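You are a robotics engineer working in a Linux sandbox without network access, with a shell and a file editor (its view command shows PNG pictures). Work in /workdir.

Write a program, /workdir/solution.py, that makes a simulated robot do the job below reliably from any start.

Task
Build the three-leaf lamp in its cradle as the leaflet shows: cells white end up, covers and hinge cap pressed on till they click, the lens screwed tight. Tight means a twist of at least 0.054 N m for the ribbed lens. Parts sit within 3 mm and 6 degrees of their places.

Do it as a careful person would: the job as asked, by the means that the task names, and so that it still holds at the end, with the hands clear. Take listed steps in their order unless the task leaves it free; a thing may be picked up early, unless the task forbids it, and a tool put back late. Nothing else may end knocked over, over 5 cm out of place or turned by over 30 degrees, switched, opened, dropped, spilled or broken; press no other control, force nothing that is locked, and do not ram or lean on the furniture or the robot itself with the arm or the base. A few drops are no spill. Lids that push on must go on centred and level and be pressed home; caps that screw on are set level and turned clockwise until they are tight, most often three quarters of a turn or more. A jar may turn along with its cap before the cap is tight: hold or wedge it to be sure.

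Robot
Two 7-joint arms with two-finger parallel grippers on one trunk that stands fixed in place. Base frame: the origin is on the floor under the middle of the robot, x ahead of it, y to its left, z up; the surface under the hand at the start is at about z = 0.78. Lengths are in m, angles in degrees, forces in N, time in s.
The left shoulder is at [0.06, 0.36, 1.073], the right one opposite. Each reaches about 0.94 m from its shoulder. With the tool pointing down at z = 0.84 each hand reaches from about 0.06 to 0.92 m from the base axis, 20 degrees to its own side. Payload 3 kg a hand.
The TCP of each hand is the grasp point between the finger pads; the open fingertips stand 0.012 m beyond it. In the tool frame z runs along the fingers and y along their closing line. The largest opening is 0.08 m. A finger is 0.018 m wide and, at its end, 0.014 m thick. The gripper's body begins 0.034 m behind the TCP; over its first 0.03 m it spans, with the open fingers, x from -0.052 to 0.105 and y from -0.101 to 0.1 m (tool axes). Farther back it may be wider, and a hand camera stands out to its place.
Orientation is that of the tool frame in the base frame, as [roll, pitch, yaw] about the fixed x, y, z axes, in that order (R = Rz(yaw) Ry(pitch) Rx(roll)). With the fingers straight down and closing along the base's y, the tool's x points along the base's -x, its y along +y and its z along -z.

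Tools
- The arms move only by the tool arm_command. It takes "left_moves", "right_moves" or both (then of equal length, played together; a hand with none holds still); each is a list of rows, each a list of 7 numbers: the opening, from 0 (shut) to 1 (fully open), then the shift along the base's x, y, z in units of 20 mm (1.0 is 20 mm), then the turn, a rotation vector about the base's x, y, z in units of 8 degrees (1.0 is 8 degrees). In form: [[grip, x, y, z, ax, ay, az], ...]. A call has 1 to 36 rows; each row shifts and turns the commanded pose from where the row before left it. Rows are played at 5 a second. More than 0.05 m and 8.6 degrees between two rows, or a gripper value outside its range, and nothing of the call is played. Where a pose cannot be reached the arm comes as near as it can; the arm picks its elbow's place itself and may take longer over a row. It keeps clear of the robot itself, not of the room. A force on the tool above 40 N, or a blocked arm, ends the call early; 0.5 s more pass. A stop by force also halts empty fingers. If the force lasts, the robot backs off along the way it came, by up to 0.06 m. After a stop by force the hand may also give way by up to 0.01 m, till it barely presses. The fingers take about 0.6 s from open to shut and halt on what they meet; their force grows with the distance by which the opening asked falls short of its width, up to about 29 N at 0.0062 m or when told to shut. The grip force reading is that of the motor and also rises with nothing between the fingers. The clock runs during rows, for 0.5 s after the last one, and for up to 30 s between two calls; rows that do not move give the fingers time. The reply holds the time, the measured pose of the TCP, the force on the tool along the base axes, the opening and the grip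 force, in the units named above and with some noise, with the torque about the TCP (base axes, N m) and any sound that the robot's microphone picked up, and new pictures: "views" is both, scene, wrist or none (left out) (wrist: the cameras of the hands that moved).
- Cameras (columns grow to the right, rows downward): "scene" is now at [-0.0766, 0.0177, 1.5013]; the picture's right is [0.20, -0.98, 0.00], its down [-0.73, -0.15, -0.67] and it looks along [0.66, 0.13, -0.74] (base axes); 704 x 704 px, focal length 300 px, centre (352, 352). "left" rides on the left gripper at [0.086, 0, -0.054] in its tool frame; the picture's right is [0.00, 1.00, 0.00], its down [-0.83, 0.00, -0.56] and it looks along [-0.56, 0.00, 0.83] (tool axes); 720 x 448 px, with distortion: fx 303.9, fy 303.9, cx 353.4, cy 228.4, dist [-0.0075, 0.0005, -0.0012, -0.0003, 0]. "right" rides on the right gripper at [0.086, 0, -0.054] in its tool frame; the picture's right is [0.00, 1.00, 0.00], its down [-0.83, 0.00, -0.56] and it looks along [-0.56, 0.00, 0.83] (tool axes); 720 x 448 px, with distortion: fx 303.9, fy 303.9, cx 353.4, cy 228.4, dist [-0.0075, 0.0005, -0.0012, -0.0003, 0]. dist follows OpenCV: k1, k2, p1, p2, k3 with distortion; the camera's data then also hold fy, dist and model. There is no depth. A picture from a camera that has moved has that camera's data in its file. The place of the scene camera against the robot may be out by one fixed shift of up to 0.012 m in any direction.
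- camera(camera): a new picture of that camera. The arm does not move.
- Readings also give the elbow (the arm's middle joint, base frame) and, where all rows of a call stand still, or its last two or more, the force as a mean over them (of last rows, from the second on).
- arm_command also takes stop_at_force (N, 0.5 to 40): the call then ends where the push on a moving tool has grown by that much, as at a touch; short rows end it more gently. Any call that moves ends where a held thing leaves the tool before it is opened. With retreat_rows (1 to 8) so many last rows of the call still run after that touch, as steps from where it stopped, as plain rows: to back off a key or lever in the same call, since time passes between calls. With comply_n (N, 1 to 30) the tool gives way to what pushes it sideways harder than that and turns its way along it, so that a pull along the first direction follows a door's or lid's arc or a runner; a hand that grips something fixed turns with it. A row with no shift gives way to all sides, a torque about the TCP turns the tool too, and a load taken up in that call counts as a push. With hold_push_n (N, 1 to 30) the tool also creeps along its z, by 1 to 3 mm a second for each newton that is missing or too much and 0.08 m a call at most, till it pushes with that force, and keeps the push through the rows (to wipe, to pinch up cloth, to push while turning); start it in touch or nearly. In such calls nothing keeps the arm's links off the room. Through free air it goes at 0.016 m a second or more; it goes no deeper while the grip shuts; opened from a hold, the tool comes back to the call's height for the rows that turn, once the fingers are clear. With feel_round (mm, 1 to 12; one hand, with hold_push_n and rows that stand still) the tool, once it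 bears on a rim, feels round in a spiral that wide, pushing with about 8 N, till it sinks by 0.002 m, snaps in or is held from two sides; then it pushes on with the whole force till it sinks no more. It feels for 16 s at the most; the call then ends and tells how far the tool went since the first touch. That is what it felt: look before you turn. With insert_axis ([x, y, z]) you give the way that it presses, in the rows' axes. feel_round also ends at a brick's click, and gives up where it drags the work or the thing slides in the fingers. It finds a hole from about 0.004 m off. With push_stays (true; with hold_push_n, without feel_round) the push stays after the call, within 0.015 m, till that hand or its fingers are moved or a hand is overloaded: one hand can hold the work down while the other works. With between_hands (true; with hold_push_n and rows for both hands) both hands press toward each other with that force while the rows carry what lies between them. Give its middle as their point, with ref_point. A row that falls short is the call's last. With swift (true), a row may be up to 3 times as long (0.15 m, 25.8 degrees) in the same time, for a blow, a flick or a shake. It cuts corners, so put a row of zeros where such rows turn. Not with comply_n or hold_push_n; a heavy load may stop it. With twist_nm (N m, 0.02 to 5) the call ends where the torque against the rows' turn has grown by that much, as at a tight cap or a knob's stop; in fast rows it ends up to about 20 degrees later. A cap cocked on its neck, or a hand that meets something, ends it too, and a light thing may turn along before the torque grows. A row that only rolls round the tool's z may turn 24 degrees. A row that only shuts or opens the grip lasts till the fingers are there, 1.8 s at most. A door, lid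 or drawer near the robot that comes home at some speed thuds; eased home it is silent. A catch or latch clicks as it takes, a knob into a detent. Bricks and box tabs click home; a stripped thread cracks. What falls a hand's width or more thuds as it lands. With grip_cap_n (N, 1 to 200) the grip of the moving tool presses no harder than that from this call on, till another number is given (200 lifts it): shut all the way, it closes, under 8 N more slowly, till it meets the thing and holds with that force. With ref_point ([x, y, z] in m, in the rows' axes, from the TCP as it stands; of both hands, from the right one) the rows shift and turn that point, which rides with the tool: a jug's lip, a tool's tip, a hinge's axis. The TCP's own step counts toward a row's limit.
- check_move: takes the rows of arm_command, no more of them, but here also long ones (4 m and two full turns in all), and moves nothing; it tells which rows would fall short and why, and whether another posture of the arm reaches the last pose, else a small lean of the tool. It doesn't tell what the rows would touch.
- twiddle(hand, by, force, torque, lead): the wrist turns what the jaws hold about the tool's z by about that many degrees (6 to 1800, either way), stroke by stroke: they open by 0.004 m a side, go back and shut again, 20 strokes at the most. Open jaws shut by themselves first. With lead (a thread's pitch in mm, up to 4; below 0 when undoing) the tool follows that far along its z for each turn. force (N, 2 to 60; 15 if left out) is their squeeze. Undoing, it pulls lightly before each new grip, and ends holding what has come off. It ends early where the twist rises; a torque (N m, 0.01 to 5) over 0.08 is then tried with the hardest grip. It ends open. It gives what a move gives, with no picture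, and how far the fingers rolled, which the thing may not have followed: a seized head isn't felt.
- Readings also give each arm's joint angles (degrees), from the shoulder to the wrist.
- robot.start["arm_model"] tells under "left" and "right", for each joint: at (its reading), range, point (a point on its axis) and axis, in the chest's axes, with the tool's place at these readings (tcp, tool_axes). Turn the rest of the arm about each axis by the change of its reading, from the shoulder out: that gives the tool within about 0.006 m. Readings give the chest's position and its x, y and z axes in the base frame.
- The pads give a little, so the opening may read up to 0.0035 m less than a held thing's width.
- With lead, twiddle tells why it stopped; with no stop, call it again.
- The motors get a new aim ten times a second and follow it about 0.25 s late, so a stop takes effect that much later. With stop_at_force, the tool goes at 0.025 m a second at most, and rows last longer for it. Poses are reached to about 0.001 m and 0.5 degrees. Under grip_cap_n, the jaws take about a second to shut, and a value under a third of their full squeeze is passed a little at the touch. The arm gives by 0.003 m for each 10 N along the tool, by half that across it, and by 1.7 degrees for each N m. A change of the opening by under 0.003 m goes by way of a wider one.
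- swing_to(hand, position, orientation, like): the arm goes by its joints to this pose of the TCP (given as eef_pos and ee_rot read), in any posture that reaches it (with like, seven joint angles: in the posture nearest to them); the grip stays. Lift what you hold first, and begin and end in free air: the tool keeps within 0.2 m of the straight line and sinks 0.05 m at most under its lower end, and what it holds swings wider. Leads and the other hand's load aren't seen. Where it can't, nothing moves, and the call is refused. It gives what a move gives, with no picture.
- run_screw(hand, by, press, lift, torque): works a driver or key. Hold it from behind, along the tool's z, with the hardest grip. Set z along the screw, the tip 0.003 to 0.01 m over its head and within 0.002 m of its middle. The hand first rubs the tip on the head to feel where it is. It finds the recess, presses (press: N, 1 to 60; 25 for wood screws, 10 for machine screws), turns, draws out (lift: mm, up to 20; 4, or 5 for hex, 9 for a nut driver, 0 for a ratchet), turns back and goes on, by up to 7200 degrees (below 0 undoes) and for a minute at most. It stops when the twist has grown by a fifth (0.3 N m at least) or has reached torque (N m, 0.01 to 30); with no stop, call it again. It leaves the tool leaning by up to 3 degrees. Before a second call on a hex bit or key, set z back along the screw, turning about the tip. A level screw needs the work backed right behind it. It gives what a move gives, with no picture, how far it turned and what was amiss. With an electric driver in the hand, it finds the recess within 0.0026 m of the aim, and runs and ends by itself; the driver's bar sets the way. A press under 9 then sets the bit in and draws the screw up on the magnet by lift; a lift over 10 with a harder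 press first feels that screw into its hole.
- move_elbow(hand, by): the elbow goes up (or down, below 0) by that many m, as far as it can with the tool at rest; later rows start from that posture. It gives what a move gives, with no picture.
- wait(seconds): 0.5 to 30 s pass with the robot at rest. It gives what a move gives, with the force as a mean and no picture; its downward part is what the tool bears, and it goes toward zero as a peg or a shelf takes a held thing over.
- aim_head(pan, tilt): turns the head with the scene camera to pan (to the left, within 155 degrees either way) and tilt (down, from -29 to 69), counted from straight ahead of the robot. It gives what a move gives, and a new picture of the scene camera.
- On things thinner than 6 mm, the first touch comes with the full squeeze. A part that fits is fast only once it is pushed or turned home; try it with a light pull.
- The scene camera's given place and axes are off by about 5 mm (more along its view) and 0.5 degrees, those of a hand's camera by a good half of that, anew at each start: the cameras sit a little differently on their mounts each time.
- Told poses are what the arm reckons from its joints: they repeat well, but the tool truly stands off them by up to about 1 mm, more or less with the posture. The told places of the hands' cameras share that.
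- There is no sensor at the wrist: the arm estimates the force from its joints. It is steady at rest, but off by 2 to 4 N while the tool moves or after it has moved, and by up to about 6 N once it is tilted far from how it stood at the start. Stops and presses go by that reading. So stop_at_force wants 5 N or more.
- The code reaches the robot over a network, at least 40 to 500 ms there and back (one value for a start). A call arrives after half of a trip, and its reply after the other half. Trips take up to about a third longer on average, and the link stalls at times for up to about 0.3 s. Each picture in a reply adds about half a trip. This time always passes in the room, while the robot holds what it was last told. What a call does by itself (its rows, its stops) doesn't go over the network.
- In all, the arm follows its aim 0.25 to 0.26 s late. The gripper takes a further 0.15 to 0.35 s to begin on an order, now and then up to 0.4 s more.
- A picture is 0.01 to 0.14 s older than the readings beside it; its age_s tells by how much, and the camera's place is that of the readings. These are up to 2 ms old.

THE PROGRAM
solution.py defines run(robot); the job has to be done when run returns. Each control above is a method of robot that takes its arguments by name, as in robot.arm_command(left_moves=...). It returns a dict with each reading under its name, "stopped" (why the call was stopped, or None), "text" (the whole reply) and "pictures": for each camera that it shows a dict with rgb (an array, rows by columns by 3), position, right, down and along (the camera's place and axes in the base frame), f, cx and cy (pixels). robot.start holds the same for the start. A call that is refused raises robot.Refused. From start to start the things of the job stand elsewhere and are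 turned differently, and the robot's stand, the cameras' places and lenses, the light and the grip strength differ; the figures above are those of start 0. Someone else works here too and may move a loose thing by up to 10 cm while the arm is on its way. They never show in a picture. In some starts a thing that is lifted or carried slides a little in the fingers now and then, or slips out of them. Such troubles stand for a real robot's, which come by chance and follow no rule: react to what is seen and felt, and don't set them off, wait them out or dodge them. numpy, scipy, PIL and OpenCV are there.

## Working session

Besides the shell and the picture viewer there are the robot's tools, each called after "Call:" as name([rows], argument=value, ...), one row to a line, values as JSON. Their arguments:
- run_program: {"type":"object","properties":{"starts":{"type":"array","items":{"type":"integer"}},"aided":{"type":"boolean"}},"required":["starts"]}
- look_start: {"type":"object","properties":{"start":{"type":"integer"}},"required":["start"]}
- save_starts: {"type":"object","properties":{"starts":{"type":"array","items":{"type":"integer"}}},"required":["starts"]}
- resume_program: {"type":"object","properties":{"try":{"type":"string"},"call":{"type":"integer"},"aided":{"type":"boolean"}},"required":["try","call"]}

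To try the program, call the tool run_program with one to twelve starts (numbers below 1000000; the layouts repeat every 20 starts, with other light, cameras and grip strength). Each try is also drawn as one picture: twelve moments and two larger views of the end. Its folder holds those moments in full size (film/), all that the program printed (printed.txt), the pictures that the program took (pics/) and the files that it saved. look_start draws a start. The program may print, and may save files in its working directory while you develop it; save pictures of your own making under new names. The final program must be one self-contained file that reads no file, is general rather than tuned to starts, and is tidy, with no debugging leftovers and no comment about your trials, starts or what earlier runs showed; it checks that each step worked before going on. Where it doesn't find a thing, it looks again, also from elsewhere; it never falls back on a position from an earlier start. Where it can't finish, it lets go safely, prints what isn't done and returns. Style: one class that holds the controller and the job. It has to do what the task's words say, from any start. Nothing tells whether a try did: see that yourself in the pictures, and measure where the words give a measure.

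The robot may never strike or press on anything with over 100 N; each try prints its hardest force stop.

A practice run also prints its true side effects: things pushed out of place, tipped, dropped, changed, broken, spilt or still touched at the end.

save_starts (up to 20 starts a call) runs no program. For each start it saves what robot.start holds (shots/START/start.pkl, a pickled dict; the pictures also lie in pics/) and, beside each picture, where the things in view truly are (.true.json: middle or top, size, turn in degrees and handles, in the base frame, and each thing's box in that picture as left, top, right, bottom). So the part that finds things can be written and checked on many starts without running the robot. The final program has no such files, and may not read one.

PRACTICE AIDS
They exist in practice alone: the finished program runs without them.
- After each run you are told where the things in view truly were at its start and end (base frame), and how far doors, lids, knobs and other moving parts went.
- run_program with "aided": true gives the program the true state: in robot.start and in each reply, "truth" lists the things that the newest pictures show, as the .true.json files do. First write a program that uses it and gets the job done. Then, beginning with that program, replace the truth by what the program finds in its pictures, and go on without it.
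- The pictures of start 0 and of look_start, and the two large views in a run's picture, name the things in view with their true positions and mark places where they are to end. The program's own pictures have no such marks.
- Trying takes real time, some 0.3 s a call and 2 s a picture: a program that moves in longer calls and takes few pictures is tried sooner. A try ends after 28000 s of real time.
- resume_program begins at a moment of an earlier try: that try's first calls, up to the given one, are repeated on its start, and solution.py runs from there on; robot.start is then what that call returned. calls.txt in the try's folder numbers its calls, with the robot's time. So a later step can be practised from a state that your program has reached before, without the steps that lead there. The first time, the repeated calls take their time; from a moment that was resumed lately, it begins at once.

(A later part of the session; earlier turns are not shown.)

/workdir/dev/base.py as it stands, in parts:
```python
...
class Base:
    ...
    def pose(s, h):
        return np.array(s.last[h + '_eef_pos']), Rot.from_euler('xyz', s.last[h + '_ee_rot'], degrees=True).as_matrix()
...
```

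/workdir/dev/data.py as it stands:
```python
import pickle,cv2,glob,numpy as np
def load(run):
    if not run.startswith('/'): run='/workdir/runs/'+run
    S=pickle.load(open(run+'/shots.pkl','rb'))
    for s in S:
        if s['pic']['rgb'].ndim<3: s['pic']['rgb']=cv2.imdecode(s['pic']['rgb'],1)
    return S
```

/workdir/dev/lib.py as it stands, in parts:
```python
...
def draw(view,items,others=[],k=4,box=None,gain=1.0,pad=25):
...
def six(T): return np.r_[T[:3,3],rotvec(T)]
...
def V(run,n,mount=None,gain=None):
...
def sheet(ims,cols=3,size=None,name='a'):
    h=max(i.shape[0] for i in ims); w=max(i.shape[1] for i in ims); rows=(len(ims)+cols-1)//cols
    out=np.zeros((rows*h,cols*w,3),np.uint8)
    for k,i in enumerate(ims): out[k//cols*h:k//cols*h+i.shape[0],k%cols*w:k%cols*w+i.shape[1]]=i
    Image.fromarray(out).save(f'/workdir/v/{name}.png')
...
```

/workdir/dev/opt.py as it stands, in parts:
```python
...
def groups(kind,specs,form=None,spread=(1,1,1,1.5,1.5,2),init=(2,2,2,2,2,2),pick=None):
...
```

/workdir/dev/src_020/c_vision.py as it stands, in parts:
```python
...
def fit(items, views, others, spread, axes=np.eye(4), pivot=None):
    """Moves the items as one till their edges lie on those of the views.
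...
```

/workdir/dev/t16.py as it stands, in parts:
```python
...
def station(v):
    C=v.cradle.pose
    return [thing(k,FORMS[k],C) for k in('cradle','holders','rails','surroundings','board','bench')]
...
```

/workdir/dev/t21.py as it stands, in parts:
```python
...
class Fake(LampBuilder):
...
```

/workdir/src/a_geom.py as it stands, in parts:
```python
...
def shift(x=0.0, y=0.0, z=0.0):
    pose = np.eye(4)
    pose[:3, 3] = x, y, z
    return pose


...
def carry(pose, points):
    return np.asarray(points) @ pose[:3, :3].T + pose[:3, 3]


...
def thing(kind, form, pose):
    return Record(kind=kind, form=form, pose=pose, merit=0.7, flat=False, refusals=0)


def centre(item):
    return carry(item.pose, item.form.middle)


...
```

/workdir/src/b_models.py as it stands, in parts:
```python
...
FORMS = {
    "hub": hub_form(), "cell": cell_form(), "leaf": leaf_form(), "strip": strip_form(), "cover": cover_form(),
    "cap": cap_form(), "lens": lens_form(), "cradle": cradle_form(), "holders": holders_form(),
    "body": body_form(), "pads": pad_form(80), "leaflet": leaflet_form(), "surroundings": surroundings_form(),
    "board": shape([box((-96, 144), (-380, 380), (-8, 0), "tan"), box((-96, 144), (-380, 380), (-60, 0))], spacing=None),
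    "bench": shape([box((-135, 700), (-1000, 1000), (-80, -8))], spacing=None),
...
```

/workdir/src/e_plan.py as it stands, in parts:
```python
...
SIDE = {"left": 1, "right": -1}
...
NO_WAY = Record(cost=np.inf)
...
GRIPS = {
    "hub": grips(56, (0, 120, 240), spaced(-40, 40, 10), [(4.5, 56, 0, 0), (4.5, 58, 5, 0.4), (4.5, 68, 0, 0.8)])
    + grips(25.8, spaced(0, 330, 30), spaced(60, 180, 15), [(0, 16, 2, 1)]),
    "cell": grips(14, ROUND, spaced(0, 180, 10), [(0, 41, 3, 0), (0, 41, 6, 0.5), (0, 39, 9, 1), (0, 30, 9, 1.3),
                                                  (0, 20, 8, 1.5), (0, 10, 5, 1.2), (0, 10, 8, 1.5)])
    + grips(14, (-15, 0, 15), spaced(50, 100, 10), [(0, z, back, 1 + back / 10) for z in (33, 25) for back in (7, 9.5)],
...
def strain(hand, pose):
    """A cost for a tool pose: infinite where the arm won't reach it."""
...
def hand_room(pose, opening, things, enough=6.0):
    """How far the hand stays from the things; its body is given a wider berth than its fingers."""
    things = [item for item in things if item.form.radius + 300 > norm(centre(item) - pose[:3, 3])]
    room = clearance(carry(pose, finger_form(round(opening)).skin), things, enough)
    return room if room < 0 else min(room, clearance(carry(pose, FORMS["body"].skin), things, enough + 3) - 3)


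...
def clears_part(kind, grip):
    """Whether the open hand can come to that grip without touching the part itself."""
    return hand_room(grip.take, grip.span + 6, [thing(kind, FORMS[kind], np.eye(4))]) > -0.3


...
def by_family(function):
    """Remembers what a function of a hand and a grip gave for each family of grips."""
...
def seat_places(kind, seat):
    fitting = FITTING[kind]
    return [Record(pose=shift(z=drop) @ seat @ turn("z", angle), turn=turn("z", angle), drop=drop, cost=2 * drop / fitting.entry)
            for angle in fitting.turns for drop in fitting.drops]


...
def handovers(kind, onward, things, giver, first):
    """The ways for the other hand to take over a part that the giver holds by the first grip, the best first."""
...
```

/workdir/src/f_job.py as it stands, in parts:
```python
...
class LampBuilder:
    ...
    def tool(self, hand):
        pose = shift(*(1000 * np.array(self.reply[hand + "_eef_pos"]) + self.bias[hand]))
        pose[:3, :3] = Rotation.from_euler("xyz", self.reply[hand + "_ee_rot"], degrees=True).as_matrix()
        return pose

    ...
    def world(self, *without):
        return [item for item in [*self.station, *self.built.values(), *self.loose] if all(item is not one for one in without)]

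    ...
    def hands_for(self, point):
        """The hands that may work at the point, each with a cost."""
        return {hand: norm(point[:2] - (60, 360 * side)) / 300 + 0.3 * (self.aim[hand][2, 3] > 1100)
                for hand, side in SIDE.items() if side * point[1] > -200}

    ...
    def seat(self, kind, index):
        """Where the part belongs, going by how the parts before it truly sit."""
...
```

```bash
cd /workdir/runs; sed -n "/== install ('hub', 0)/,/== install ('cell', 2)/p" 023_start8/log.txt | cut -c1-250 | head -90
```

```text
== install ('hub', 0) call 26 t 39.8 cpu 27 v 12
  located v14 hub 0.91 flat (769.6 324.2 780.0 | yaw 43.2 tilt 0.1) e-t [0.4 0.1 0.5] y73.0 t0
  plan direct left cost 2.55 grip [-2.3 -3.9 56. ] [-0. -0. -1.] twist [0. 0. 0.] w 56 open 70 drop 0 cpu 0
   #35 arm_command left [770.6 319.6 836.3] F [0.1, -0.3, -0.1] w 0.07 stop: None heard: None
  grasp v15 (769.5 324.5 780.2 | yaw 43.0 tilt 0.2) e-t [0.2 0.3 0.7] y73.0 t0 width 54.7
   held v16 change [-0.   0.  -0.3  0.8 -0.  -0.3] to place (-1.0 0.3 54.0 | yaw 0.4 tilt 0.7) e-t [ 0.1 -0.2  0.1] y150.0 t1 bias [ 0.   0.1 -0. ] hub [0. 0. 0.]
   held v17 change [-0.  -0.  -0.   0.  -0.1 -0. ] to place (0.4 -0.0 31.0 | yaw 0.3 tilt 0.3) e-t [0.6 0.5 1. ] y150.0 t0 bias [-0.2  0.4  0.2] hub [0. 0. 0.]
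   #44 arm_command left [555.7  49.7 852.1] F [-0.9, 1.3, 3.6] w 0.0547 stop: None heard: None
   held v18 change [ 0.1  0.   0.1 -0.   0.4  0.1] to place (0.0 0.4 -0.2 | yaw -0.2 tilt 0.4) e-t [-0.3  0.1  0.8] y150.0 t0 bias [-0.1 -0.  -0. ] hub [0. 0. 0.]
  inspect v19 0.55 (-0.3 -0.2 0.2 | yaw -0.1 tilt 0.4) misfit 0.3 0.4 e-t [0.9 0.2 1.2] y150.0 t0 bias [-0.1  0.2  0.2] hub [0. 0. 0.]
== install ('cell', 0) call 49 t 96.8 cpu 31 v 19
  located v21 cell 1.02  (454.3 440.3 790.6 | yaw -68.2 tilt 92.9) e-t [-1.1 -0.5  2.4] y178.0 t90
  plan direct left cost 7.63 grip [ 8.5  0.  42.1] [-0.9  0.  -0.3] twist [0. 0. 0.] w 14 open 28 drop 10 cpu 11
   #58 arm_command left [458.2 482.6 795.6] F [-0.2, -0.4, 0.2] w 0.0286 stop: None heard: None
  grasp v22 (455.9 440.6 788.3 | yaw 109.0 tilt 90.8) e-t [-0.2 -0.2  0.9] y178.0 t90 width 12.9
   held v23 change [-7.2 -0.   5.2 -0.3 14.2 -0.2] to place (-13.3 -0.3 58.8 | yaw -0.3 tilt 14.2) e-t [-0.6  7.6 -6. ] y103.0 t2 bias [-0.4  1.1  0.4] hub [ 0.1 -0.4 -0.1]
   held v24 change [-0.3 -0.   0.1  0.1  0.2 -0. ] to place (-0.9 -0.0 40.6 | yaw 0.0 tilt 0.4) e-t [-0.1  6.  -7.4] y103.0 t12 bias [-0.3  0.7  0.1] hub [ 0.1 -0.4 -0.1]
   #67 arm_command left [558.3  53.3 912.5] F [-0.2, 1.5, 1.0] w 0.0129 stop: stopped in row 1 (left hand): F heard: None
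   held v25 change [ 0.1  0.  -0.1 -0.   0.1  0.1] to place (-0.9 0.0 28.6 | yaw -0.0 tilt 0.4) e-t [ 0.1  6.  -7.4] y103.0 t12 bias [-0.2  0.9 -0. ] hub [ 0.1 -0.4 -0.1]
   held v26 change [-0.2 -0.   0.  -0.  -0.2 -0. ] to place (0.2 0.1 40.7 | yaw -0.1 tilt 0.3) e-t [ 0.1  5.2 -7.4] y103.0 t12 bias [-0.5  0.5  0.2] hub [ 0.1 -0.4 -0.1]
   #73 arm_command left [559.   52.9 912.3] F [0.0, 1.6, 1.3] w 0.0129 stop: stopped in row 1 (left hand): F heard: None
   held v27 change [ 0.3 -0.  -0.2 -0.3 -0.  -0.1] to place (-0.2 0.9 28.6 | yaw -0.3 tilt 0.3) e-t [-0.2  5.4 -7.4] y103.0 t12 bias [-0.4  1.   0. ] hub [ 0.1 -0.4 -0.1]
   held v28 change [-0.1 -0.  -0.1  0.2 -0.2  0.1] to place (-0.2 0.1 40.7 | yaw 0.3 tilt 0.1) e-t [ 0.1  5.5 -7.3] y102.0 t12 bias [-0.4  1.   0.2] hub [ 0.1 -0.4 -0.1]
   #79 arm_command left [559.3  53.5 912.3] F [0.8, 0.9, 2.3] w 0.0129 stop: stopped in row 1 (left hand): F heard: None
   held v29 change [ 0.1  0.  -0.2 -0.  -0.3 -0.1] to place (-0.3 1.2 28.8 | yaw -0.1 tilt 0.4) e-t [ 0.2  5.7 -7.2] y100.0 t12 bias [-0.3  1.   0.1] hub [ 0.1 -0.4 -0.1]
   held v30 change [ 0.1 -0.  -0.  -0.  -0.  -0. ] to place (1.1 -0.5 41.1 | yaw -0.1 tilt 0.4) e-t [-0.6  5.3 -8. ] y99.0 t12 bias [-0.1  0.9  0.3] hub [ 0.1 -0.4 -0.1]
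   #85 arm_command left [558.2  52.2 912. ] F [0.0, 1.1, 0.7] w 0.0129 stop: stopped in row 1 (left hand): F heard: None
   held v31 change [ 0.3  0.  -0.2 -0.3 -0.  -0.2] to place (0.8 0.5 29.0 | yaw -0.2 tilt 0.4) e-t [ 0.4  5.4 -7. ] y99.0 t11 bias [-0.1  0.7  0.1] hub [ 0.1 -0.4 -0.1]
   held v32 change [-0.2 -0.   0.1 -0.  -0.2 -0.1] to place (-0.7 -1.0 40.8 | yaw 0.3 tilt 0.1) e-t [ 0.   5.  -7.3] y99.0 t11 bias [-0.5  0.6  0.3] hub [ 0.1 -0.4 -0.1]
   #91 arm_command left [558.4  53.4 911.7] F [0.1, 1.0, 1.1] w 0.0129 stop: stopped in row 1 (left hand): F heard: None
   held v33 change [ 0.2 -0.  -0.2 -0.1 -0.  -0.2] to place (-0.3 0.1 28.8 | yaw 0.2 tilt 0.2) e-t [ 0.1  5.7 -7.2] y99.0 t11 bias [-0.4  0.9  0.1] hub [ 0.1 -0.4 -0.1]
   held v34 change [-0.1 -0.  -0.  -0.2  0.3 -0.3] to place (0.0 0.6 41.0 | yaw -0.1 tilt 0.2) e-t [ 0.6  5.2 -7. ] y99.0 t11 bias [-0.3  0.9  0.2] hub [ 0.1 -0.4 -0.1]
   #97 arm_command left [558.5  52.8 911.8] F [0.5, 1.4, 1.1] w 0.0129 stop: stopped in row 1 (left hand): F heard: None
   held v35 change [ 0.2 -0.  -0.1 -0.   0.1 -0.1] to place (0.0 0.4 29.1 | yaw -0.1 tilt 0.4) e-t [ 0.3  6.1 -7. ] y98.0 t11 bias [-0.3  0.8  0. ] hub [ 0.1 -0.4 -0.1]
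  SETBACK the cell does not go into its place call 99 v 35
  set down
   held v36 change [-0.2 -0.   0.1 -0.2  0.2 -0.1] to place (0.3 0.2 44.5 | yaw -0.0 tilt 0.3) e-t [ 2.3  4.6 -7.4] y68.0 t12 bias [-0.3  0.8  0. ] hub [ 0.1 -0.4 -0.1]
   #108 arm_command left [567.7 -88.1 835.1] F [0.3, 0.7, 0.8] w 0.0129 stop: None heard: None
   at (571.2 -80.0 784.9 | yaw -120.0 tilt 0.2)
  located v38 cell 0.75 flat (503.1 206.1 788.1 | yaw -0.4 tilt 0.0) e-t [ 0.2  1.1 -0.7] y-90.0 t0
  plan direct left cost 2.15 grip [-0. -0. 44.] [ 0.  0. -1.] twist [ 0.  0. -0.] w 14 open 28 drop 10 cpu 1
   #119 arm_command left [503.  203.8 832. ] F [0.6, 0.8, 0.5] w 0.0279 stop: None heard: None
  grasp v39 (503.2 204.8 788.2 | yaw -145.1 tilt 0.0) e-t [ 0.2 -0.2 -0.6] y-90.0 t0 width 13.3
   held v40 change [-0.2 -0.1 -0.6 -0.6  1.9 -0.1] to place (-0.4 -0.2 64.6 | yaw -0.2 tilt 1.9) e-t [-0.1 -0.2 -0.5] y-95.0 t2 bias [-0.3  0.   0.4] hub [ 0.1 -0.2 -0.3]
   held v41 change [ 0.4  0.  -0.2 -0.4  0.2 -0. ] to place (-1.1 -0.4 41.3 | yaw -0.0 tilt 0.6) e-t [ 0.6 -0.1  0.3] y-95.0 t2 bias [-0.2 -0.1  0.3] hub [ 0.3 -0.1 -0.2]
   #128 arm_command left [558.7  61.9 885.8] F [-0.3, -0.1, -0.3] w 0.0129 stop: None heard: None
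   held v42 change [ 0.4 -0.  -0.2  0.   0.3  0. ] to place (-0.2 -0.4 10.0 | yaw -0.1 tilt 0.4) e-t [ 0.2  0.6 -0. ] y-95.0 t2 bias [-0.3 -0.1 -0.1] hub [ 0.3 -0.1 -0.5]
  inspect v43 0.76 (0.1 0.2 0.1 | yaw -0.0 tilt 0.1) misfit 0.3 0.1 e-t [ 0.1  0.3 -0.5] y-95.0 t2 bias [-0.2  0.5  0.1] hub [-1.3  0.8 -0.6]
== install ('cell', 1) call 133 t 215.2 cpu 51 v 43
  located v45 cell 0.75 flat (503.5 250.6 788.1 | yaw 0.2 tilt 0.0) e-t [ 0.5  0.6 -0.7] y-90.0 t0
  plan direct left cost 2.18 grip [-0. -0. 44.] [ 0.  0. -1.] twist [ 0.  0. -0.] w 14 open 28 drop 10 cpu 1
   #142 arm_command left [503.4 249.7 832.1] F [-0.4, 0.0, 0.8] w 0.0275 stop: None heard: None
  grasp v46 (503.4 249.8 788.3 | yaw -115.8 tilt 0.0) e-t [ 0.4 -0.2 -0.5] y-90.0 t0 width 13.3
   held v47 change [ 0.1 -0.1 -1.  -0.5  1.2 -0. ] to place (-0.8 -0.1 65.2 | yaw 0.1 tilt 1.1) e-t [-0.3  0.4  0.1] y-154.0 t2 bias [-0.1  0.1  0.1] hub [-1.5  0.8 -0.4]
   held v48 change [ 0.2  0.  -0.   0.1  0.6 -0.1] to place (-0.2 -0.7 41.5 | yaw 0.1 tilt 0.7) e-t [0.  0.4 0.4] y-154.0 t3 bias [-0.2  0.   0.2] hub [-1.4  0.9 -0.5]
   #151 arm_command left [537.5  51.5 885.3] F [0.1, 0.2, 1.0] w 0.0133 stop: None heard: None
   held v49 change [ 0.3 -0.  -0.1  0.3  0.1 -0. ] to place (0.4 -0.3 9.7 | yaw 0.0 tilt 0.5) e-t [0.3 0.6 0.7] y-155.0 t3 bias [ 0.  0. -0.] hub [-1.   0.1  0.4]
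  inspect v50 0.44 (0.5 0.1 0.1 | yaw 0.0 tilt 0.3) misfit 0.7 0.2 e-t [-0.4  0.3 -0.2] y-156.0 t1 bias [-0.   0.1  0.1] hub [-1.  -0.3  0.5]
== install ('cell', 2) call 156 t 246.8 cpu 55 v 50
```

```bash
cd /workdir/dev; cat > t34.py <<'E'
from lib import *
ims=[]
for n in (23,24):
    v=V('023_start8',n); print(n,v.caller,[ (t['name'],t['centre'],t.get('yaw'),t.get('tilt')) for t in v.truth if 'cell' in t['name']])
    ims.append(draw(v,v.held,v.world,k=3,box=(250,130,460,340)))
for n in (69,70):
    v=V('023_start8',n); print(n,v.caller,[ (t['name'],t['centre'],t.get('yaw'),t.get('tilt')) for t in v.truth if 'hub' in t['name']])
    ims.append(draw(v,[v.built['hub',0]]+v.held,[w for w in v.world if w.kind!='hub'],k=1.5,box=(150,20,570,440)))
sheet(ims,2)
E
python t34.py
```

```text
23 register.register [('purple cell', [0.558, 0.062, 0.921], 103.0, 2), ('purple cell', [0.503, 0.25, 0.813], -90.0, 0), ('purple cell', [0.503, 0.205, 0.813], -90.0, 0)]
24 register.register [('purple cell', [0.558, 0.057, 0.905], 103.0, 12), ('purple cell', [0.503, 0.25, 0.813], -90.0, 0), ('purple cell', [0.503, 0.205, 0.813], -90.0, 0)]
69 register.register [('orange hub', [0.548, 0.044, 0.833], 150.0, 0)]
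70 register.register [('orange hub', [0.547, 0.045, 0.834], 149.0, 2)]
```

View /workdir/v/a.png

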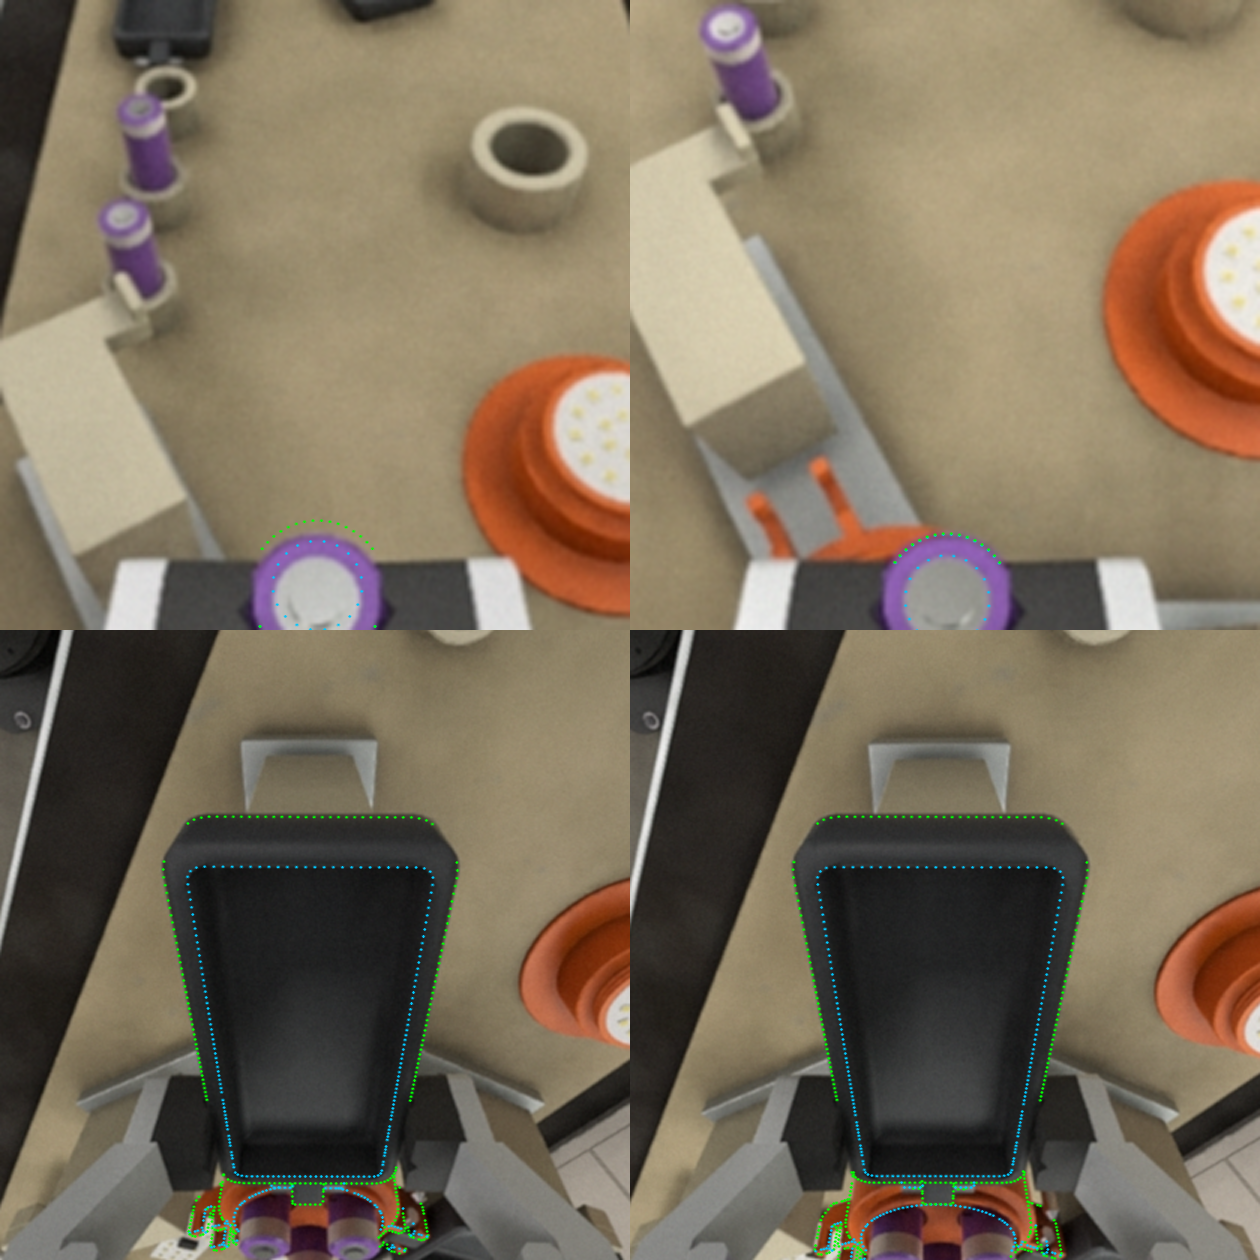

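```bash
cd /workdir/dev; cat > t35.py <<'E'
from lib import *
for n in list(range(57,72))+[76,80,85,86,87,98,110]:
    v=V('023_start8',n); h=v.built['hub',0]; cr=v.station[0]
    base=thing('hub',FORMS['hub'],cr.pose@shift(z=8.6))
    r=fit([base],[v],[w for w in v.world if w.kind!='hub']+v.held,(0.3,0.3,0.15,1.5,1.5,2.5),base.pose,carry(base.pose,(0,0,13)))
    print(n,v.caller,[ (t['centre'],t.get('yaw'),t.get('tilt')) for t in v.truth if 'hub' in t['name']],'sup %.2f shown %.2f len %.0f'%(r.support,r.shown,r.length),six(inv(base.pose)@r.items[0].pose))
v=V('023_start8',23); item=v.held[0]
for spread in ((1.2, 0.6, 1.2, 3, 2.4, 2), (4, 0.6, 4, 6, 8, 3), (10, 0.6, 10, 3, 20, 2)):
    r=fit([item],[v],v.world,spread,v.tool,v.tool[:3,3]); print(spread,'%.2f %.2f %.0f'%(r.support,r.detail,r.length),six(inv(v.tool)@r.motion@v.tool))
E
python t35.py; ls ../runs/023_start8/film | head -30
```

```text
57 register.register [([0.548, 0.044, 0.833], 150.0, 0)] sup 0.65 shown 0.87 len 1080 [ 0.11  0.05 -0.05  0.56 -0.09 -0.65]
58 look_around.look_from [([0.548, 0.044, 0.833], 150.0, 0)] sup 0.00 shown 0.00 len 0 [0. 0. 0. 0. 0. 0.]
59 look_around.look_from [([0.548, 0.044, 0.833], 150.0, 0)] sup 0.73 shown 0.27 len 38 [ 0.03  0.04  0.    0.24 -0.19  0.01]
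60 grasp.grasp [([0.548, 0.044, 0.833], 150.0, 0)] sup 0.00 shown 0.00 len 0 [0. 0. 0. 0. 0. 0.]
61 register.register [([0.548, 0.044, 0.833], 150.0, 0)] sup 0.39 shown 0.05 len 64 [ 0.05  0.01  0.    0.38 -0.32 -0.71]
62 register.register [([0.548, 0.044, 0.833], 150.0, 0)] sup 0.63 shown 0.36 len 405 [ 0.21  0.08  0.05  0.3  -0.59 -0.44]
63 register.register [([0.548, 0.044, 0.833], 150.0, 0)] sup 0.61 shown 0.37 len 263 [ 0.11  0.   -0.03  0.01  0.45 -0.46]
64 register.register [([0.548, 0.044, 0.833], 150.0, 0)] sup 0.48 shown 0.81 len 923 [-0.   -0.12 -0.05  0.3   0.29 -0.65]
65 look_around.look_from [([0.548, 0.044, 0.833], 150.0, 0)] sup 0.00 shown 0.00 len 0 [0. 0. 0. 0. 0. 0.]
66 look_around.look_from [([0.548, 0.044, 0.833], 150.0, 0)] sup 0.00 shown 0.00 len 0 [0. 0. 0. 0. 0. 0.]
67 grasp.grasp [([0.548, 0.044, 0.833], 150.0, 0)] sup 0.00 shown 0.00 len 0 [0. 0. 0. 0. 0. 0.]
68 register.register [([0.548, 0.044, 0.833], 150.0, 0)] sup 0.00 shown 0.00 len 0 [0. 0. 0. 0. 0. 0.]
69 register.register [([0.548, 0.044, 0.833], 150.0, 0)] sup 0.62 shown 0.29 len 431 [ 0.13  0.29  0.04  0.91  0.15 -0.29]
70 register.register [([0.547, 0.045, 0.834], 149.0, 2)] sup 0.67 shown 0.41 len 551 [ 0.19 -0.24  0.1  -1.04 -0.25 -1.09]
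71 register.register [([0.547, 0.045, 0.834], 149.0, 2)] sup 0.62 shown 0.33 len 497 [ 0.22 -0.16  0.02 -1.2  -0.14 -0.94]
76 register.register [([0.546, 0.046, 0.834], 147.0, 5)] sup 0.58 shown 0.42 len 599 [ 0.28 -0.72  0.16 -2.62 -1.85 -3.24]
80 register.register [([0.547, 0.046, 0.834], 146.0, 5)] sup 0.54 shown 0.39 len 570 [ 0.16 -0.55  0.06 -2.56 -1.17 -2.78]
85 register.register [([0.547, 0.046, 0.834], 147.0, 4)] sup 0.36 shown 0.05 len 58 [ 0.15 -0.04 -0.01 -0.22 -0.88 -0.73]
86 register.register [([0.547, 0.046, 0.834], 147.0, 4)] sup 0.63 shown 0.32 len 380 [ 0.19 -0.48  0.04 -2.71 -1.03 -3.25]
87 register.register [([0.547, 0.046, 0.834], 146.0, 5)] sup 0.72 shown 0.32 len 298 [ 0.33 -0.56  0.01 -2.88 -1.46 -3.14]
98 register.register [([0.547, 0.046, 0.834], 146.0, 4)] sup 0.29 shown 0.04 len 55 [ 0.05  0.04  0.01  0.14  0.01 -0.33]
110 register.register [([0.547, 0.046, 0.834], 146.0, 4)] sup 0.75 shown 0.29 len 261 [ 0.27 -0.54 -0.   -3.1  -1.36 -2.96]
(1.2, 0.6, 1.2, 3, 2.4, 2) 0.64 0.18 299 [-1.92 -0.03  0.35 -0.1   0.2  -0.28]
(4, 0.6, 4, 6, 8, 3) 0.63 0.23 296 [-4.31 -0.02  1.91 -0.28 -0.08 -0.12]
(10, 0.6, 10, 3, 20, 2) 0.87 0.28 233 [-7.3  -0.01  5.23  0.01 14.12 -0.07]
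00_0s.png
01_27s.png
02_68s.png
03_92s.png
04_130s.png
05_154s.png
06_193s.png
07_231s.png
08_291s.png
09_371s.png
10_438s.png
11_515s.png
```

```bash
cd /workdir/dev; cat > t36.py <<'E'
import re,glob,numpy as np
np.set_printoptions(precision=2,suppress=True,linewidth=200)
R={}
for f in sorted(glob.glob('/workdir/runs/02[03]*/log.txt')):
    kind=None; cur=[]
    for l in open(f):
        m=re.match(r"== install \('(\w+)'",l)
        if m or 'SETBACK' in l or l.startswith('== '):
            if kind and len(cur)>=3: R.setdefault(kind,[]).append(cur[:3])
            cur=[]; kind=m.group(1) if m else None
        m=re.search(r"to place \((\S+) (\S+) (\S+) \| yaw (\S+)",l)
        if m: cur.append([float(x) for x in m.groups()])
for k,v in R.items():
    a=np.array(v); e=a[:,:,:2]
    print(k,len(a),'rms',np.sqrt((e**2).mean((0,2))),'corr12 %.2f corr23 %.2f'%(np.corrcoef(e[:,0].ravel(),e[:,1].ravel())[0,1],np.corrcoef(e[:,1].ravel(),e[:,2].ravel())[0,1]),'max',abs(e).max((0,2)))
print(np.array(R['leaf'])[:,:,:3].reshape(-1,9))
E
python t36.py; grep -c "" ../runs/023_start*/log.txt; grep -B3 -A12 "SETBACK" ../runs/023_start19/log.txt ../runs/023_start1/log.txt | cut -c22-250 | grep -v held
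```

```text
hub 6 rms [0.83 0.38 0.29] corr12 0.21 corr23 0.28 max [1.5 1.  0.5]
cell 18 rms [2.37 0.51 1.48] corr12 0.43 corr23 0.21 max [13.3  1.   7.3]
leaf 17 rms [0.79 0.48 0.39] corr12 0.36 corr23 0.65 max [2.  1.3 1.4]
strip 14 rms [0.65 0.49 0.61] corr12 0.62 corr23 0.39 max [1.3 1.  1.4]
lens 4 rms [0.48 0.73 0.7 ] corr12 0.33 corr23 0.81 max [0.7 1.6 1.3]
cover 2 rms [0.27 0.23 0.52] corr12 0.40 corr23 -0.23 max [0.5 0.3 0.9]
[[ 0.6 -0.1 35.4  0.1  0.3 12.2 -0.2  0.3 -0.2]
 [ 1.1 -1.4 35.9  0.3 -0.6 11.8  0.2 -0.4  7.2]
 [-1.2 -2.  35.4 -0.1 -1.  12.1  0.3 -1.4  8. ]
 [ 0.4  0.1 34.1  0.7 -0.1 12.5 -0.1 -0.2  0.5]
 [ 0.1 -0.3 30.3  0.7 -0.3 11.7 -0.   0.2 -0.1]
 [ 0.7  0.4 35.3  0.5 -0.2 12.3 -0.1 -0.1  0.4]
 [ 0.  -0.2 35.6 -0.9 -0.4 12.  -0.2 -0.3 -0.1]
 [-0.7 -0.2 35.3 -0.1 -0.2 11.8 -0.2 -0.2  0.1]
 [-0.5 -0.7 35.   0.5  0.5 12.5 -0.1  0.5  0.7]
 [-0.7  0.2 35.4 -0.5 -0.  12.2 -0.5  0.2 -0.1]
 [-0.9 -0.8 35.1 -0.4 -0.  11.4 -0.  -0.  -0. ]
 [-1.2  0.5 35.6  0.4  0.3 11.9  0.3  0.3  0.7]
 [-0.1 -0.6 35.2 -0.2  0.4 11.7 -0.4 -0.1 -0.1]
 [-1.2 -0.1 35.7 -1.3 -0.2 12.3 -1.  -0.2  6.6]
 [ 1.   0.6 34.6 -0.8 -0.1 11.7 -0.1  0.1  0.2]
 [-1.1 -0.8 34.4 -0.3 -0.3 11.7 -0.2 -0.1  0.5]
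 [-0.9  0.8 34.9 -0.3 -0.1 11.6 -0.7  0.2  0.5]]
../runs/023_start0/log.txt:184
../runs/023_start1/log.txt:181
../runs/023_start19/log.txt:182
../runs/023_start4/log.txt:175
../runs/023_start8/log.txt:173
../runs/023_start9/log.txt:123
og.txt-  plan direct right cost 7.51 grip [ 7. -0. 18.] [-0.  0. -1.] twist [ -0.   0. -40.] w 40 open 80 drop 0 cpu 2
og.txt-   #304 arm_command right [ 793.1 -399.1  797.9] F [0.1, -1.9, -0.6] w 0.08 stop: None heard: None
og.txt-  grasp v94 (795.7 -406.0 780.4 | yaw 118.6 tilt 0.2) e-t [ 0.7 -1.  -0.1] y-61.0 t0 width 42.0
og.txt:  SETBACK the fingers did not shut on the cover as they should call 305 v 94
og.txt-  located v96 cover 0.73  (804.5 -409.9 783.0 | yaw 148.3 tilt 4.6) e-t [-3.7  0.6  2.5] y-30.0 t0
og.txt-  plan direct right cost 3.94 grip [21. -0. 17.] [-0.  0. -1.] twist [0. 0. 0.] w 40 open 54 drop 0 cpu 0
og.txt-   #316 arm_command right [ 791.1 -399.6  798.8] F [-1.2, -0.4, 0.2] w 0.0539 stop: None heard: None
og.txt-  grasp v97 (808.4 -411.1 781.7 | yaw 149.8 tilt 1.1) e-t [ 0.4 -1.   1.2] y-30.0 t0 width 39.1
og.txt-   #326 arm_command right [569.3   6.6 884. ] F [-1.4, -1.0, 2.6] w 0.0391 stop: stopped in row 2 (right hand): F heard: snap
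og.txt-  inspect v100 0.95 (-0.2 1.0 -0.2 | yaw -0.1 tilt 0.5) misfit 1.1 0.1 e-t [-0.5 -0.1  0.8] y120.0 t0 bias [-0.3 -0.6  0.6] hub [ 0.4  0.2 -0.5]
og.txt-== install ('cover', 2) call 330 t 572.2 cpu 86 v 100
og.txt-  located v102 cover 1.03 flat (582.7 -418.9 788.0 | yaw 69.3 tilt 0.3) e-t [ 0.8 -0.9  0.5] y69.0 t0
og.txt-  plan direct right cost 2.00 grip [-0.  0. 17.] [ 0.  0. -1.] twist [0. 0. 0.] w 40 open 54 drop 0 cpu 0
og.txt-   #339 arm_command right [ 582.  -417.8  805.6] F [-1.0, -0.2, -0.3] w 0.0539 stop: None heard: None

g.txt-  located v84 cover 1.03 flat (676.7 -321.9 787.3 | yaw 90.2 tilt 0.3) e-t [ 1.7  0.1 -0.2] y-90.0 t0
g.txt-  plan direct right cost 2.68 grip [-0.  0. 17.] [ 0.  0. -1.] twist [0. 0. 0.] w 40 open 54 drop 0 cpu 0
g.txt-  grasp v85 (676.7 -321.9 787.3 | yaw 90.2 tilt 0.3) e-t [-59.3  -9.9  -0.2] y-83.0 t0 width 53.6
g.txt:  SETBACK the cover is not where it was call 264 v 85
g.txt-  located v89 cover 1.03 flat (564.8 -321.0 788.1 | yaw 160.5 tilt 0.2) e-t [ 0.8 -0.   0.6] y-20.0 t0
g.txt-  plan direct right cost 2.32 grip [ 0. -0. 17.] [-0.  0. -1.] twist [0. 0. 0.] w 40 open 54 drop 0 cpu 0
g.txt-   #279 arm_command right [ 564.5 -321.4  805.3] F [1.0, 1.3, 1.2] w 0.0536 stop: None heard: None
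g.txt-  grasp v90 (565.0 -321.4 788.1 | yaw 160.6 tilt 0.4) e-t [ 1.  -0.4  0.6] y-20.0 t0 width 38.9
g.txt-   #288 arm_command right [736.7   0.3 882.3] F [-1.6, -0.4, 12.4] w 0.0389 stop: None heard: snap
g.txt-  inspect v93 0.93 (-0.3 -0.4 -0.4 | yaw 0.6 tilt 0.5) misfit 1.1 0.0 e-t [ 1.5  0.8 -0.1] y1.0 t0 bias [ 0.6  0.5 -0.3] hub [ 0.2 -0.3  0.5]
g.txt-== install ('cover', 1) call 292 t 478.6 cpu 80 v 93
g.txt-  located v95 cover 1.04 flat (705.0 -465.5 779.6 | yaw 122.5 tilt 0.0) e-t [2.  0.5 0.1] y123.0 t0
g.txt-  plan direct right cost 2.59 grip [-0.  0. 17.] [ 0.  0. -1.] twist [0. 0. 0.] w 40 open 54 drop 0 cpu 0
g.txt-   #301 arm_command right [ 703.1 -466.1  797.2] F [1.2, 1.5, 0.9] w 0.054 stop: None heard: None
```

```bash
cd /workdir/dev; cat t27.py | head -20; cat > t37.py <<'E'
from t32 import *
def fromview(run,n):
    v=V(run,n); b=Fake(0); b.station=v.station; b.cradle=v.station[0]; b.built=v.built; b.loose=v.loose; return b,v
if __name__=='__main__':
    b,v=fromview('023_start9',84)
    part=[p for p in b.loose if p.kind=='strip'][0]; print(six(part.pose))
    things=b.world(part); seat=b.seat('strip',2); hands=b.hands_for(centre(part)); print(hands)
    direct=by_family(partial(best_placement,seat_places('strip',seat),things))
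    for h in SIDE: print(h,[direct(h,g).cost for g in GRIPS['strip'][:4]])
    for g in GRIPS['strip']:
        p=part.pose@g.take
        if p[2,2]<-0.4 and g.pose[0,0]>0: print(g.pose[:3,3].round(),g.pose[:3,2].round(1),'%.1f'%strain('right',p),'room %.1f'%hand_room(p,37,things),clears_part('strip',g),next(handovers('strip',direct,things,'right',g),NO_WAY).cost)
E
python t37.py
```

```text
from t21 import *
from collections import Counter
def why(b,part,seat):
    C=Counter(); things=b.world(part); mem={}
    hands=b.hands_for(centre(part))
    for hand in hands:
        for index,grip in enumerate(GRIPS[part.kind]):
            p=part.pose@grip.take
            if p[2,2]>=-0.4: continue
            if strain(hand,p)==np.inf: C[hand[0]+':pickstrain']+=1; continue
            if not clears_part(part.kind,index): C[hand[0]+':part']+=1; continue
            if approach(p,grip.width,things)[0]==np.inf: C[hand[0]+':pickroom']+=1; continue
            if all(strain(hand,seat@turn('z',a)@grip.pose)==np.inf for a in FITTING[part.kind].turns): C[hand[0]+':seatstrain']+=1; continue
            if best_seating(part.kind,hand,grip,seat,things,mem).cost==np.inf: C[hand[0]+':seatroom']+=1; continue
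            C['ok']+=1
    return dict(C)
def fromview(run,n):
    v=V(run,n); b=Fake.__new__(Fake); b.station=v.station; b.cradle=v.station[0]; b.built=v.built; b.loose=v.loose; b.play={}; b.aim={h:shift(400,0,1000) for h in SIDE}; return b,v
if __name__=='__main__':
  for a in sys.argv[1:]:
[ 631.75 -149.32  794.67   44.1  -166.58    3.27]
{'left': np.float64(2.551967120814492), 'right': np.float64(2.0299125321358944)}
left [np.float64(0.6634738450614511), np.float64(0.6634738450614511), np.float64(2.4998797488619884), np.float64(2.4998797488619884)]
right [np.float64(0.7471607542320554), np.float64(0.7471607542320554), np.float64(2.4682200466258992), np.float64(2.4682200466258992)]
[-22.   0.  -6.] [-0.3  0.   0.9] 0.3 room -3.3 True 2.9801790493138824
[-21.   0.  -8.] [-0.3  0.   0.9] 0.3 room -1.3 True 2.9805086653675583
[-10.   0.  -6.] [-0.3  0.   0.9] 0.3 room -1.6 True 2.983571420502927
[-9.  0. -8.] [-0.3  0.   0.9] 0.3 room -14.7 True 2.983915564642937
[ 2.  0. -6.] [-0.3  0.   0.9] 0.3 room -14.7 True 2.9869745037233733
[ 3.  0. -8.] [-0.3  0.   0.9] 0.3 room -14.5 True 2.987332892312059
[14.  0. -6.] [-0.3  0.   0.9] 0.3 room -12.6 True 2.9903847111216058
[15.  0. -8.] [-0.3  0.   0.9] 0.3 room -12.0 True 2.990757022386583
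[26.  0. -6.] [-0.3  0.   0.9] 0.3 room -6.6 True 2.99379850388737
[27.  0. -8.] [-0.3  0.   0.9] 0.3 room -6.4 True 2.994184380752147
[-23.   0.  -6.] [-0.2  0.   1. ] 0.1 room -1.8 True 2.9889737347582837
[-22.   0.  -8.] [-0.2  0.   1. ] 0.1 room -15.3 True 2.989171917669239
[-11.   0.  -6.] [-0.2  0.   1. ] 0.1 room -0.2 True 2.991573577920362
[-10.   0.  -8.] [-0.2  0.   1. ] 0.1 room -14.3 True 2.9917838001361736
[ 1.  0. -6.] [-0.2  0.   1. ] 0.1 room -15.6 True 2.9941835868785156
[ 2.  0. -8.] [-0.2  0.   1. ] 0.1 room -15.1 True 2.994405594811756
[13.  0. -6.] [-0.2  0.   1. ] 0.1 room -15.8 True 2.996799630900039
[14.  0. -8.] [-0.2  0.   1. ] 0.1 room -15.8 True 2.997033128387819
[25.  0. -6.] [-0.2  0.   1. ] 0.1 room -11.0 True 2.9994177156793818
[26.  0. -8.] [-0.2  0.   1. ] 0.1 room -10.9 True 2.999662368457928
[-24.   0.  -6.] [-0.  0.  1.] 0.2 room -2.7 True 2.9325105667454077
[-24.   0.  -8.] [-0.  0.  1.] 0.2 room -0.7 True 2.932595189438009
[-12.   0.  -6.] [-0.  0.  1.] 0.2 room -1.1 True 2.9336362789936437
[-12.   0.  -8.] [-0.  0.  1.] 0.2 room -14.6 True 2.9337272454639547
[ 0.  0. -6.] [-0.  0.  1.] 0.2 room -15.3 True 2.934777628926496
[ 0.  0. -8.] [-0.  0.  1.] 0.2 room -15.4 True 2.934874908859498
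[12.  0. -6.] [-0.  0.  1.] 0.2 room -15.8 True 2.935470468490033
[12.  0. -8.] [-0.  0.  1.] 0.2 room -15.7 True 2.9354073838744754
[24.  0. -6.] [-0.  0.  1.] 0.2 room -15.1 True 2.935567104308942
[24.  0. -8.] [-0.  0.  1.] 0.2 room -15.2 True 2.935501696656862
[-25.   0.  -6.] [0.2 0.  1. ] 0.5 room -4.1 True 2.829004888727621
[-26.   0.  -8.] [0.2 0.  1. ] 0.5 room -2.1 True 2.828962024413786
[-13.   0.  -6.] [0.2 0.  1. ] 0.5 room -2.4 True 2.829090096464468
[-14.   0.  -8.] [0.2 0.  1. ] 0.5 room -0.5 True 2.8290446697989373
[-1.  0. -6.] [0.2 0.  1. ] 0.5 room -0.7 True 2.8291814440416423
[-2.  0. -8.] [0.2 0.  1. ] 0.5 room -15.8 True 2.8291333787611213
[11.  0. -6.] [0.2 0.  1. ] 0.5 room -15.8 True 2.82927924366957
[10.  0. -8.] [0.2 0.  1. ] 0.5 room -15.7 True 2.8292284619409664
[23.  0. -6.] [0.2 0.  1. ] 0.5 room -15.2 True 2.8293838230824044
[22.  0. -8.] [0.2 0.  1. ] 0.5 room -14.9 True 2.8293302455552203
[-26.   0.  -6.] [0.3 0.  0.9] 0.7 room -5.2 True 2.7231855948304537
[-27.   0.  -8.] [0.3 0.  0.9] 0.7 room -3.4 True 2.7231562129445464
[-14.   0.  -6.] [0.3 0.  0.9] 0.7 room -3.5 True 2.7232601997854036
[-15.   0.  -8.] [0.3 0.  0.9] 0.7 room -1.7 True 2.723227776523783
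[-2.  0. -6.] [0.3 0.  0.9] 0.7 room -1.8 True 2.7233431237452805
[-3.  0. -8.] [0.3 0.  0.9] 0.7 room -0.1 True 2.7233075781722187
[10.  0. -6.] [0.3 0.  0.9] 0.7 room -0.2 True 2.7234347698645753
[ 9.  0. -8.] [0.3 0.  0.9] 0.7 room -15.8 True 2.723396020691863
[22.  0. -6.] [0.3 0.  0.9] 0.7 room -15.5 True 2.7235355570984954
[21.  0. -8.] [0.3 0.  0.9] 0.7 room -15.8 True 2.7234935228721113
```

```bash
cd /workdir/dev; cat > t38.py <<'E'
from lib import *
v=V('023_start8',23); item=v.held[0]; ims=[]
for spread in ((1.2, 0.6, 1.2, 3, 2.4, 2), (10, 0.6, 10, 3, 20, 2)):
    r=fit([item],[v],v.world,spread,v.tool,v.tool[:3,3]); ims.append(draw(v,r.items,v.world,k=5,box=(295,290,415,410),gain=1.5))
sheet(ims,2)
E
python t38.py
```

```text
(no output)
```

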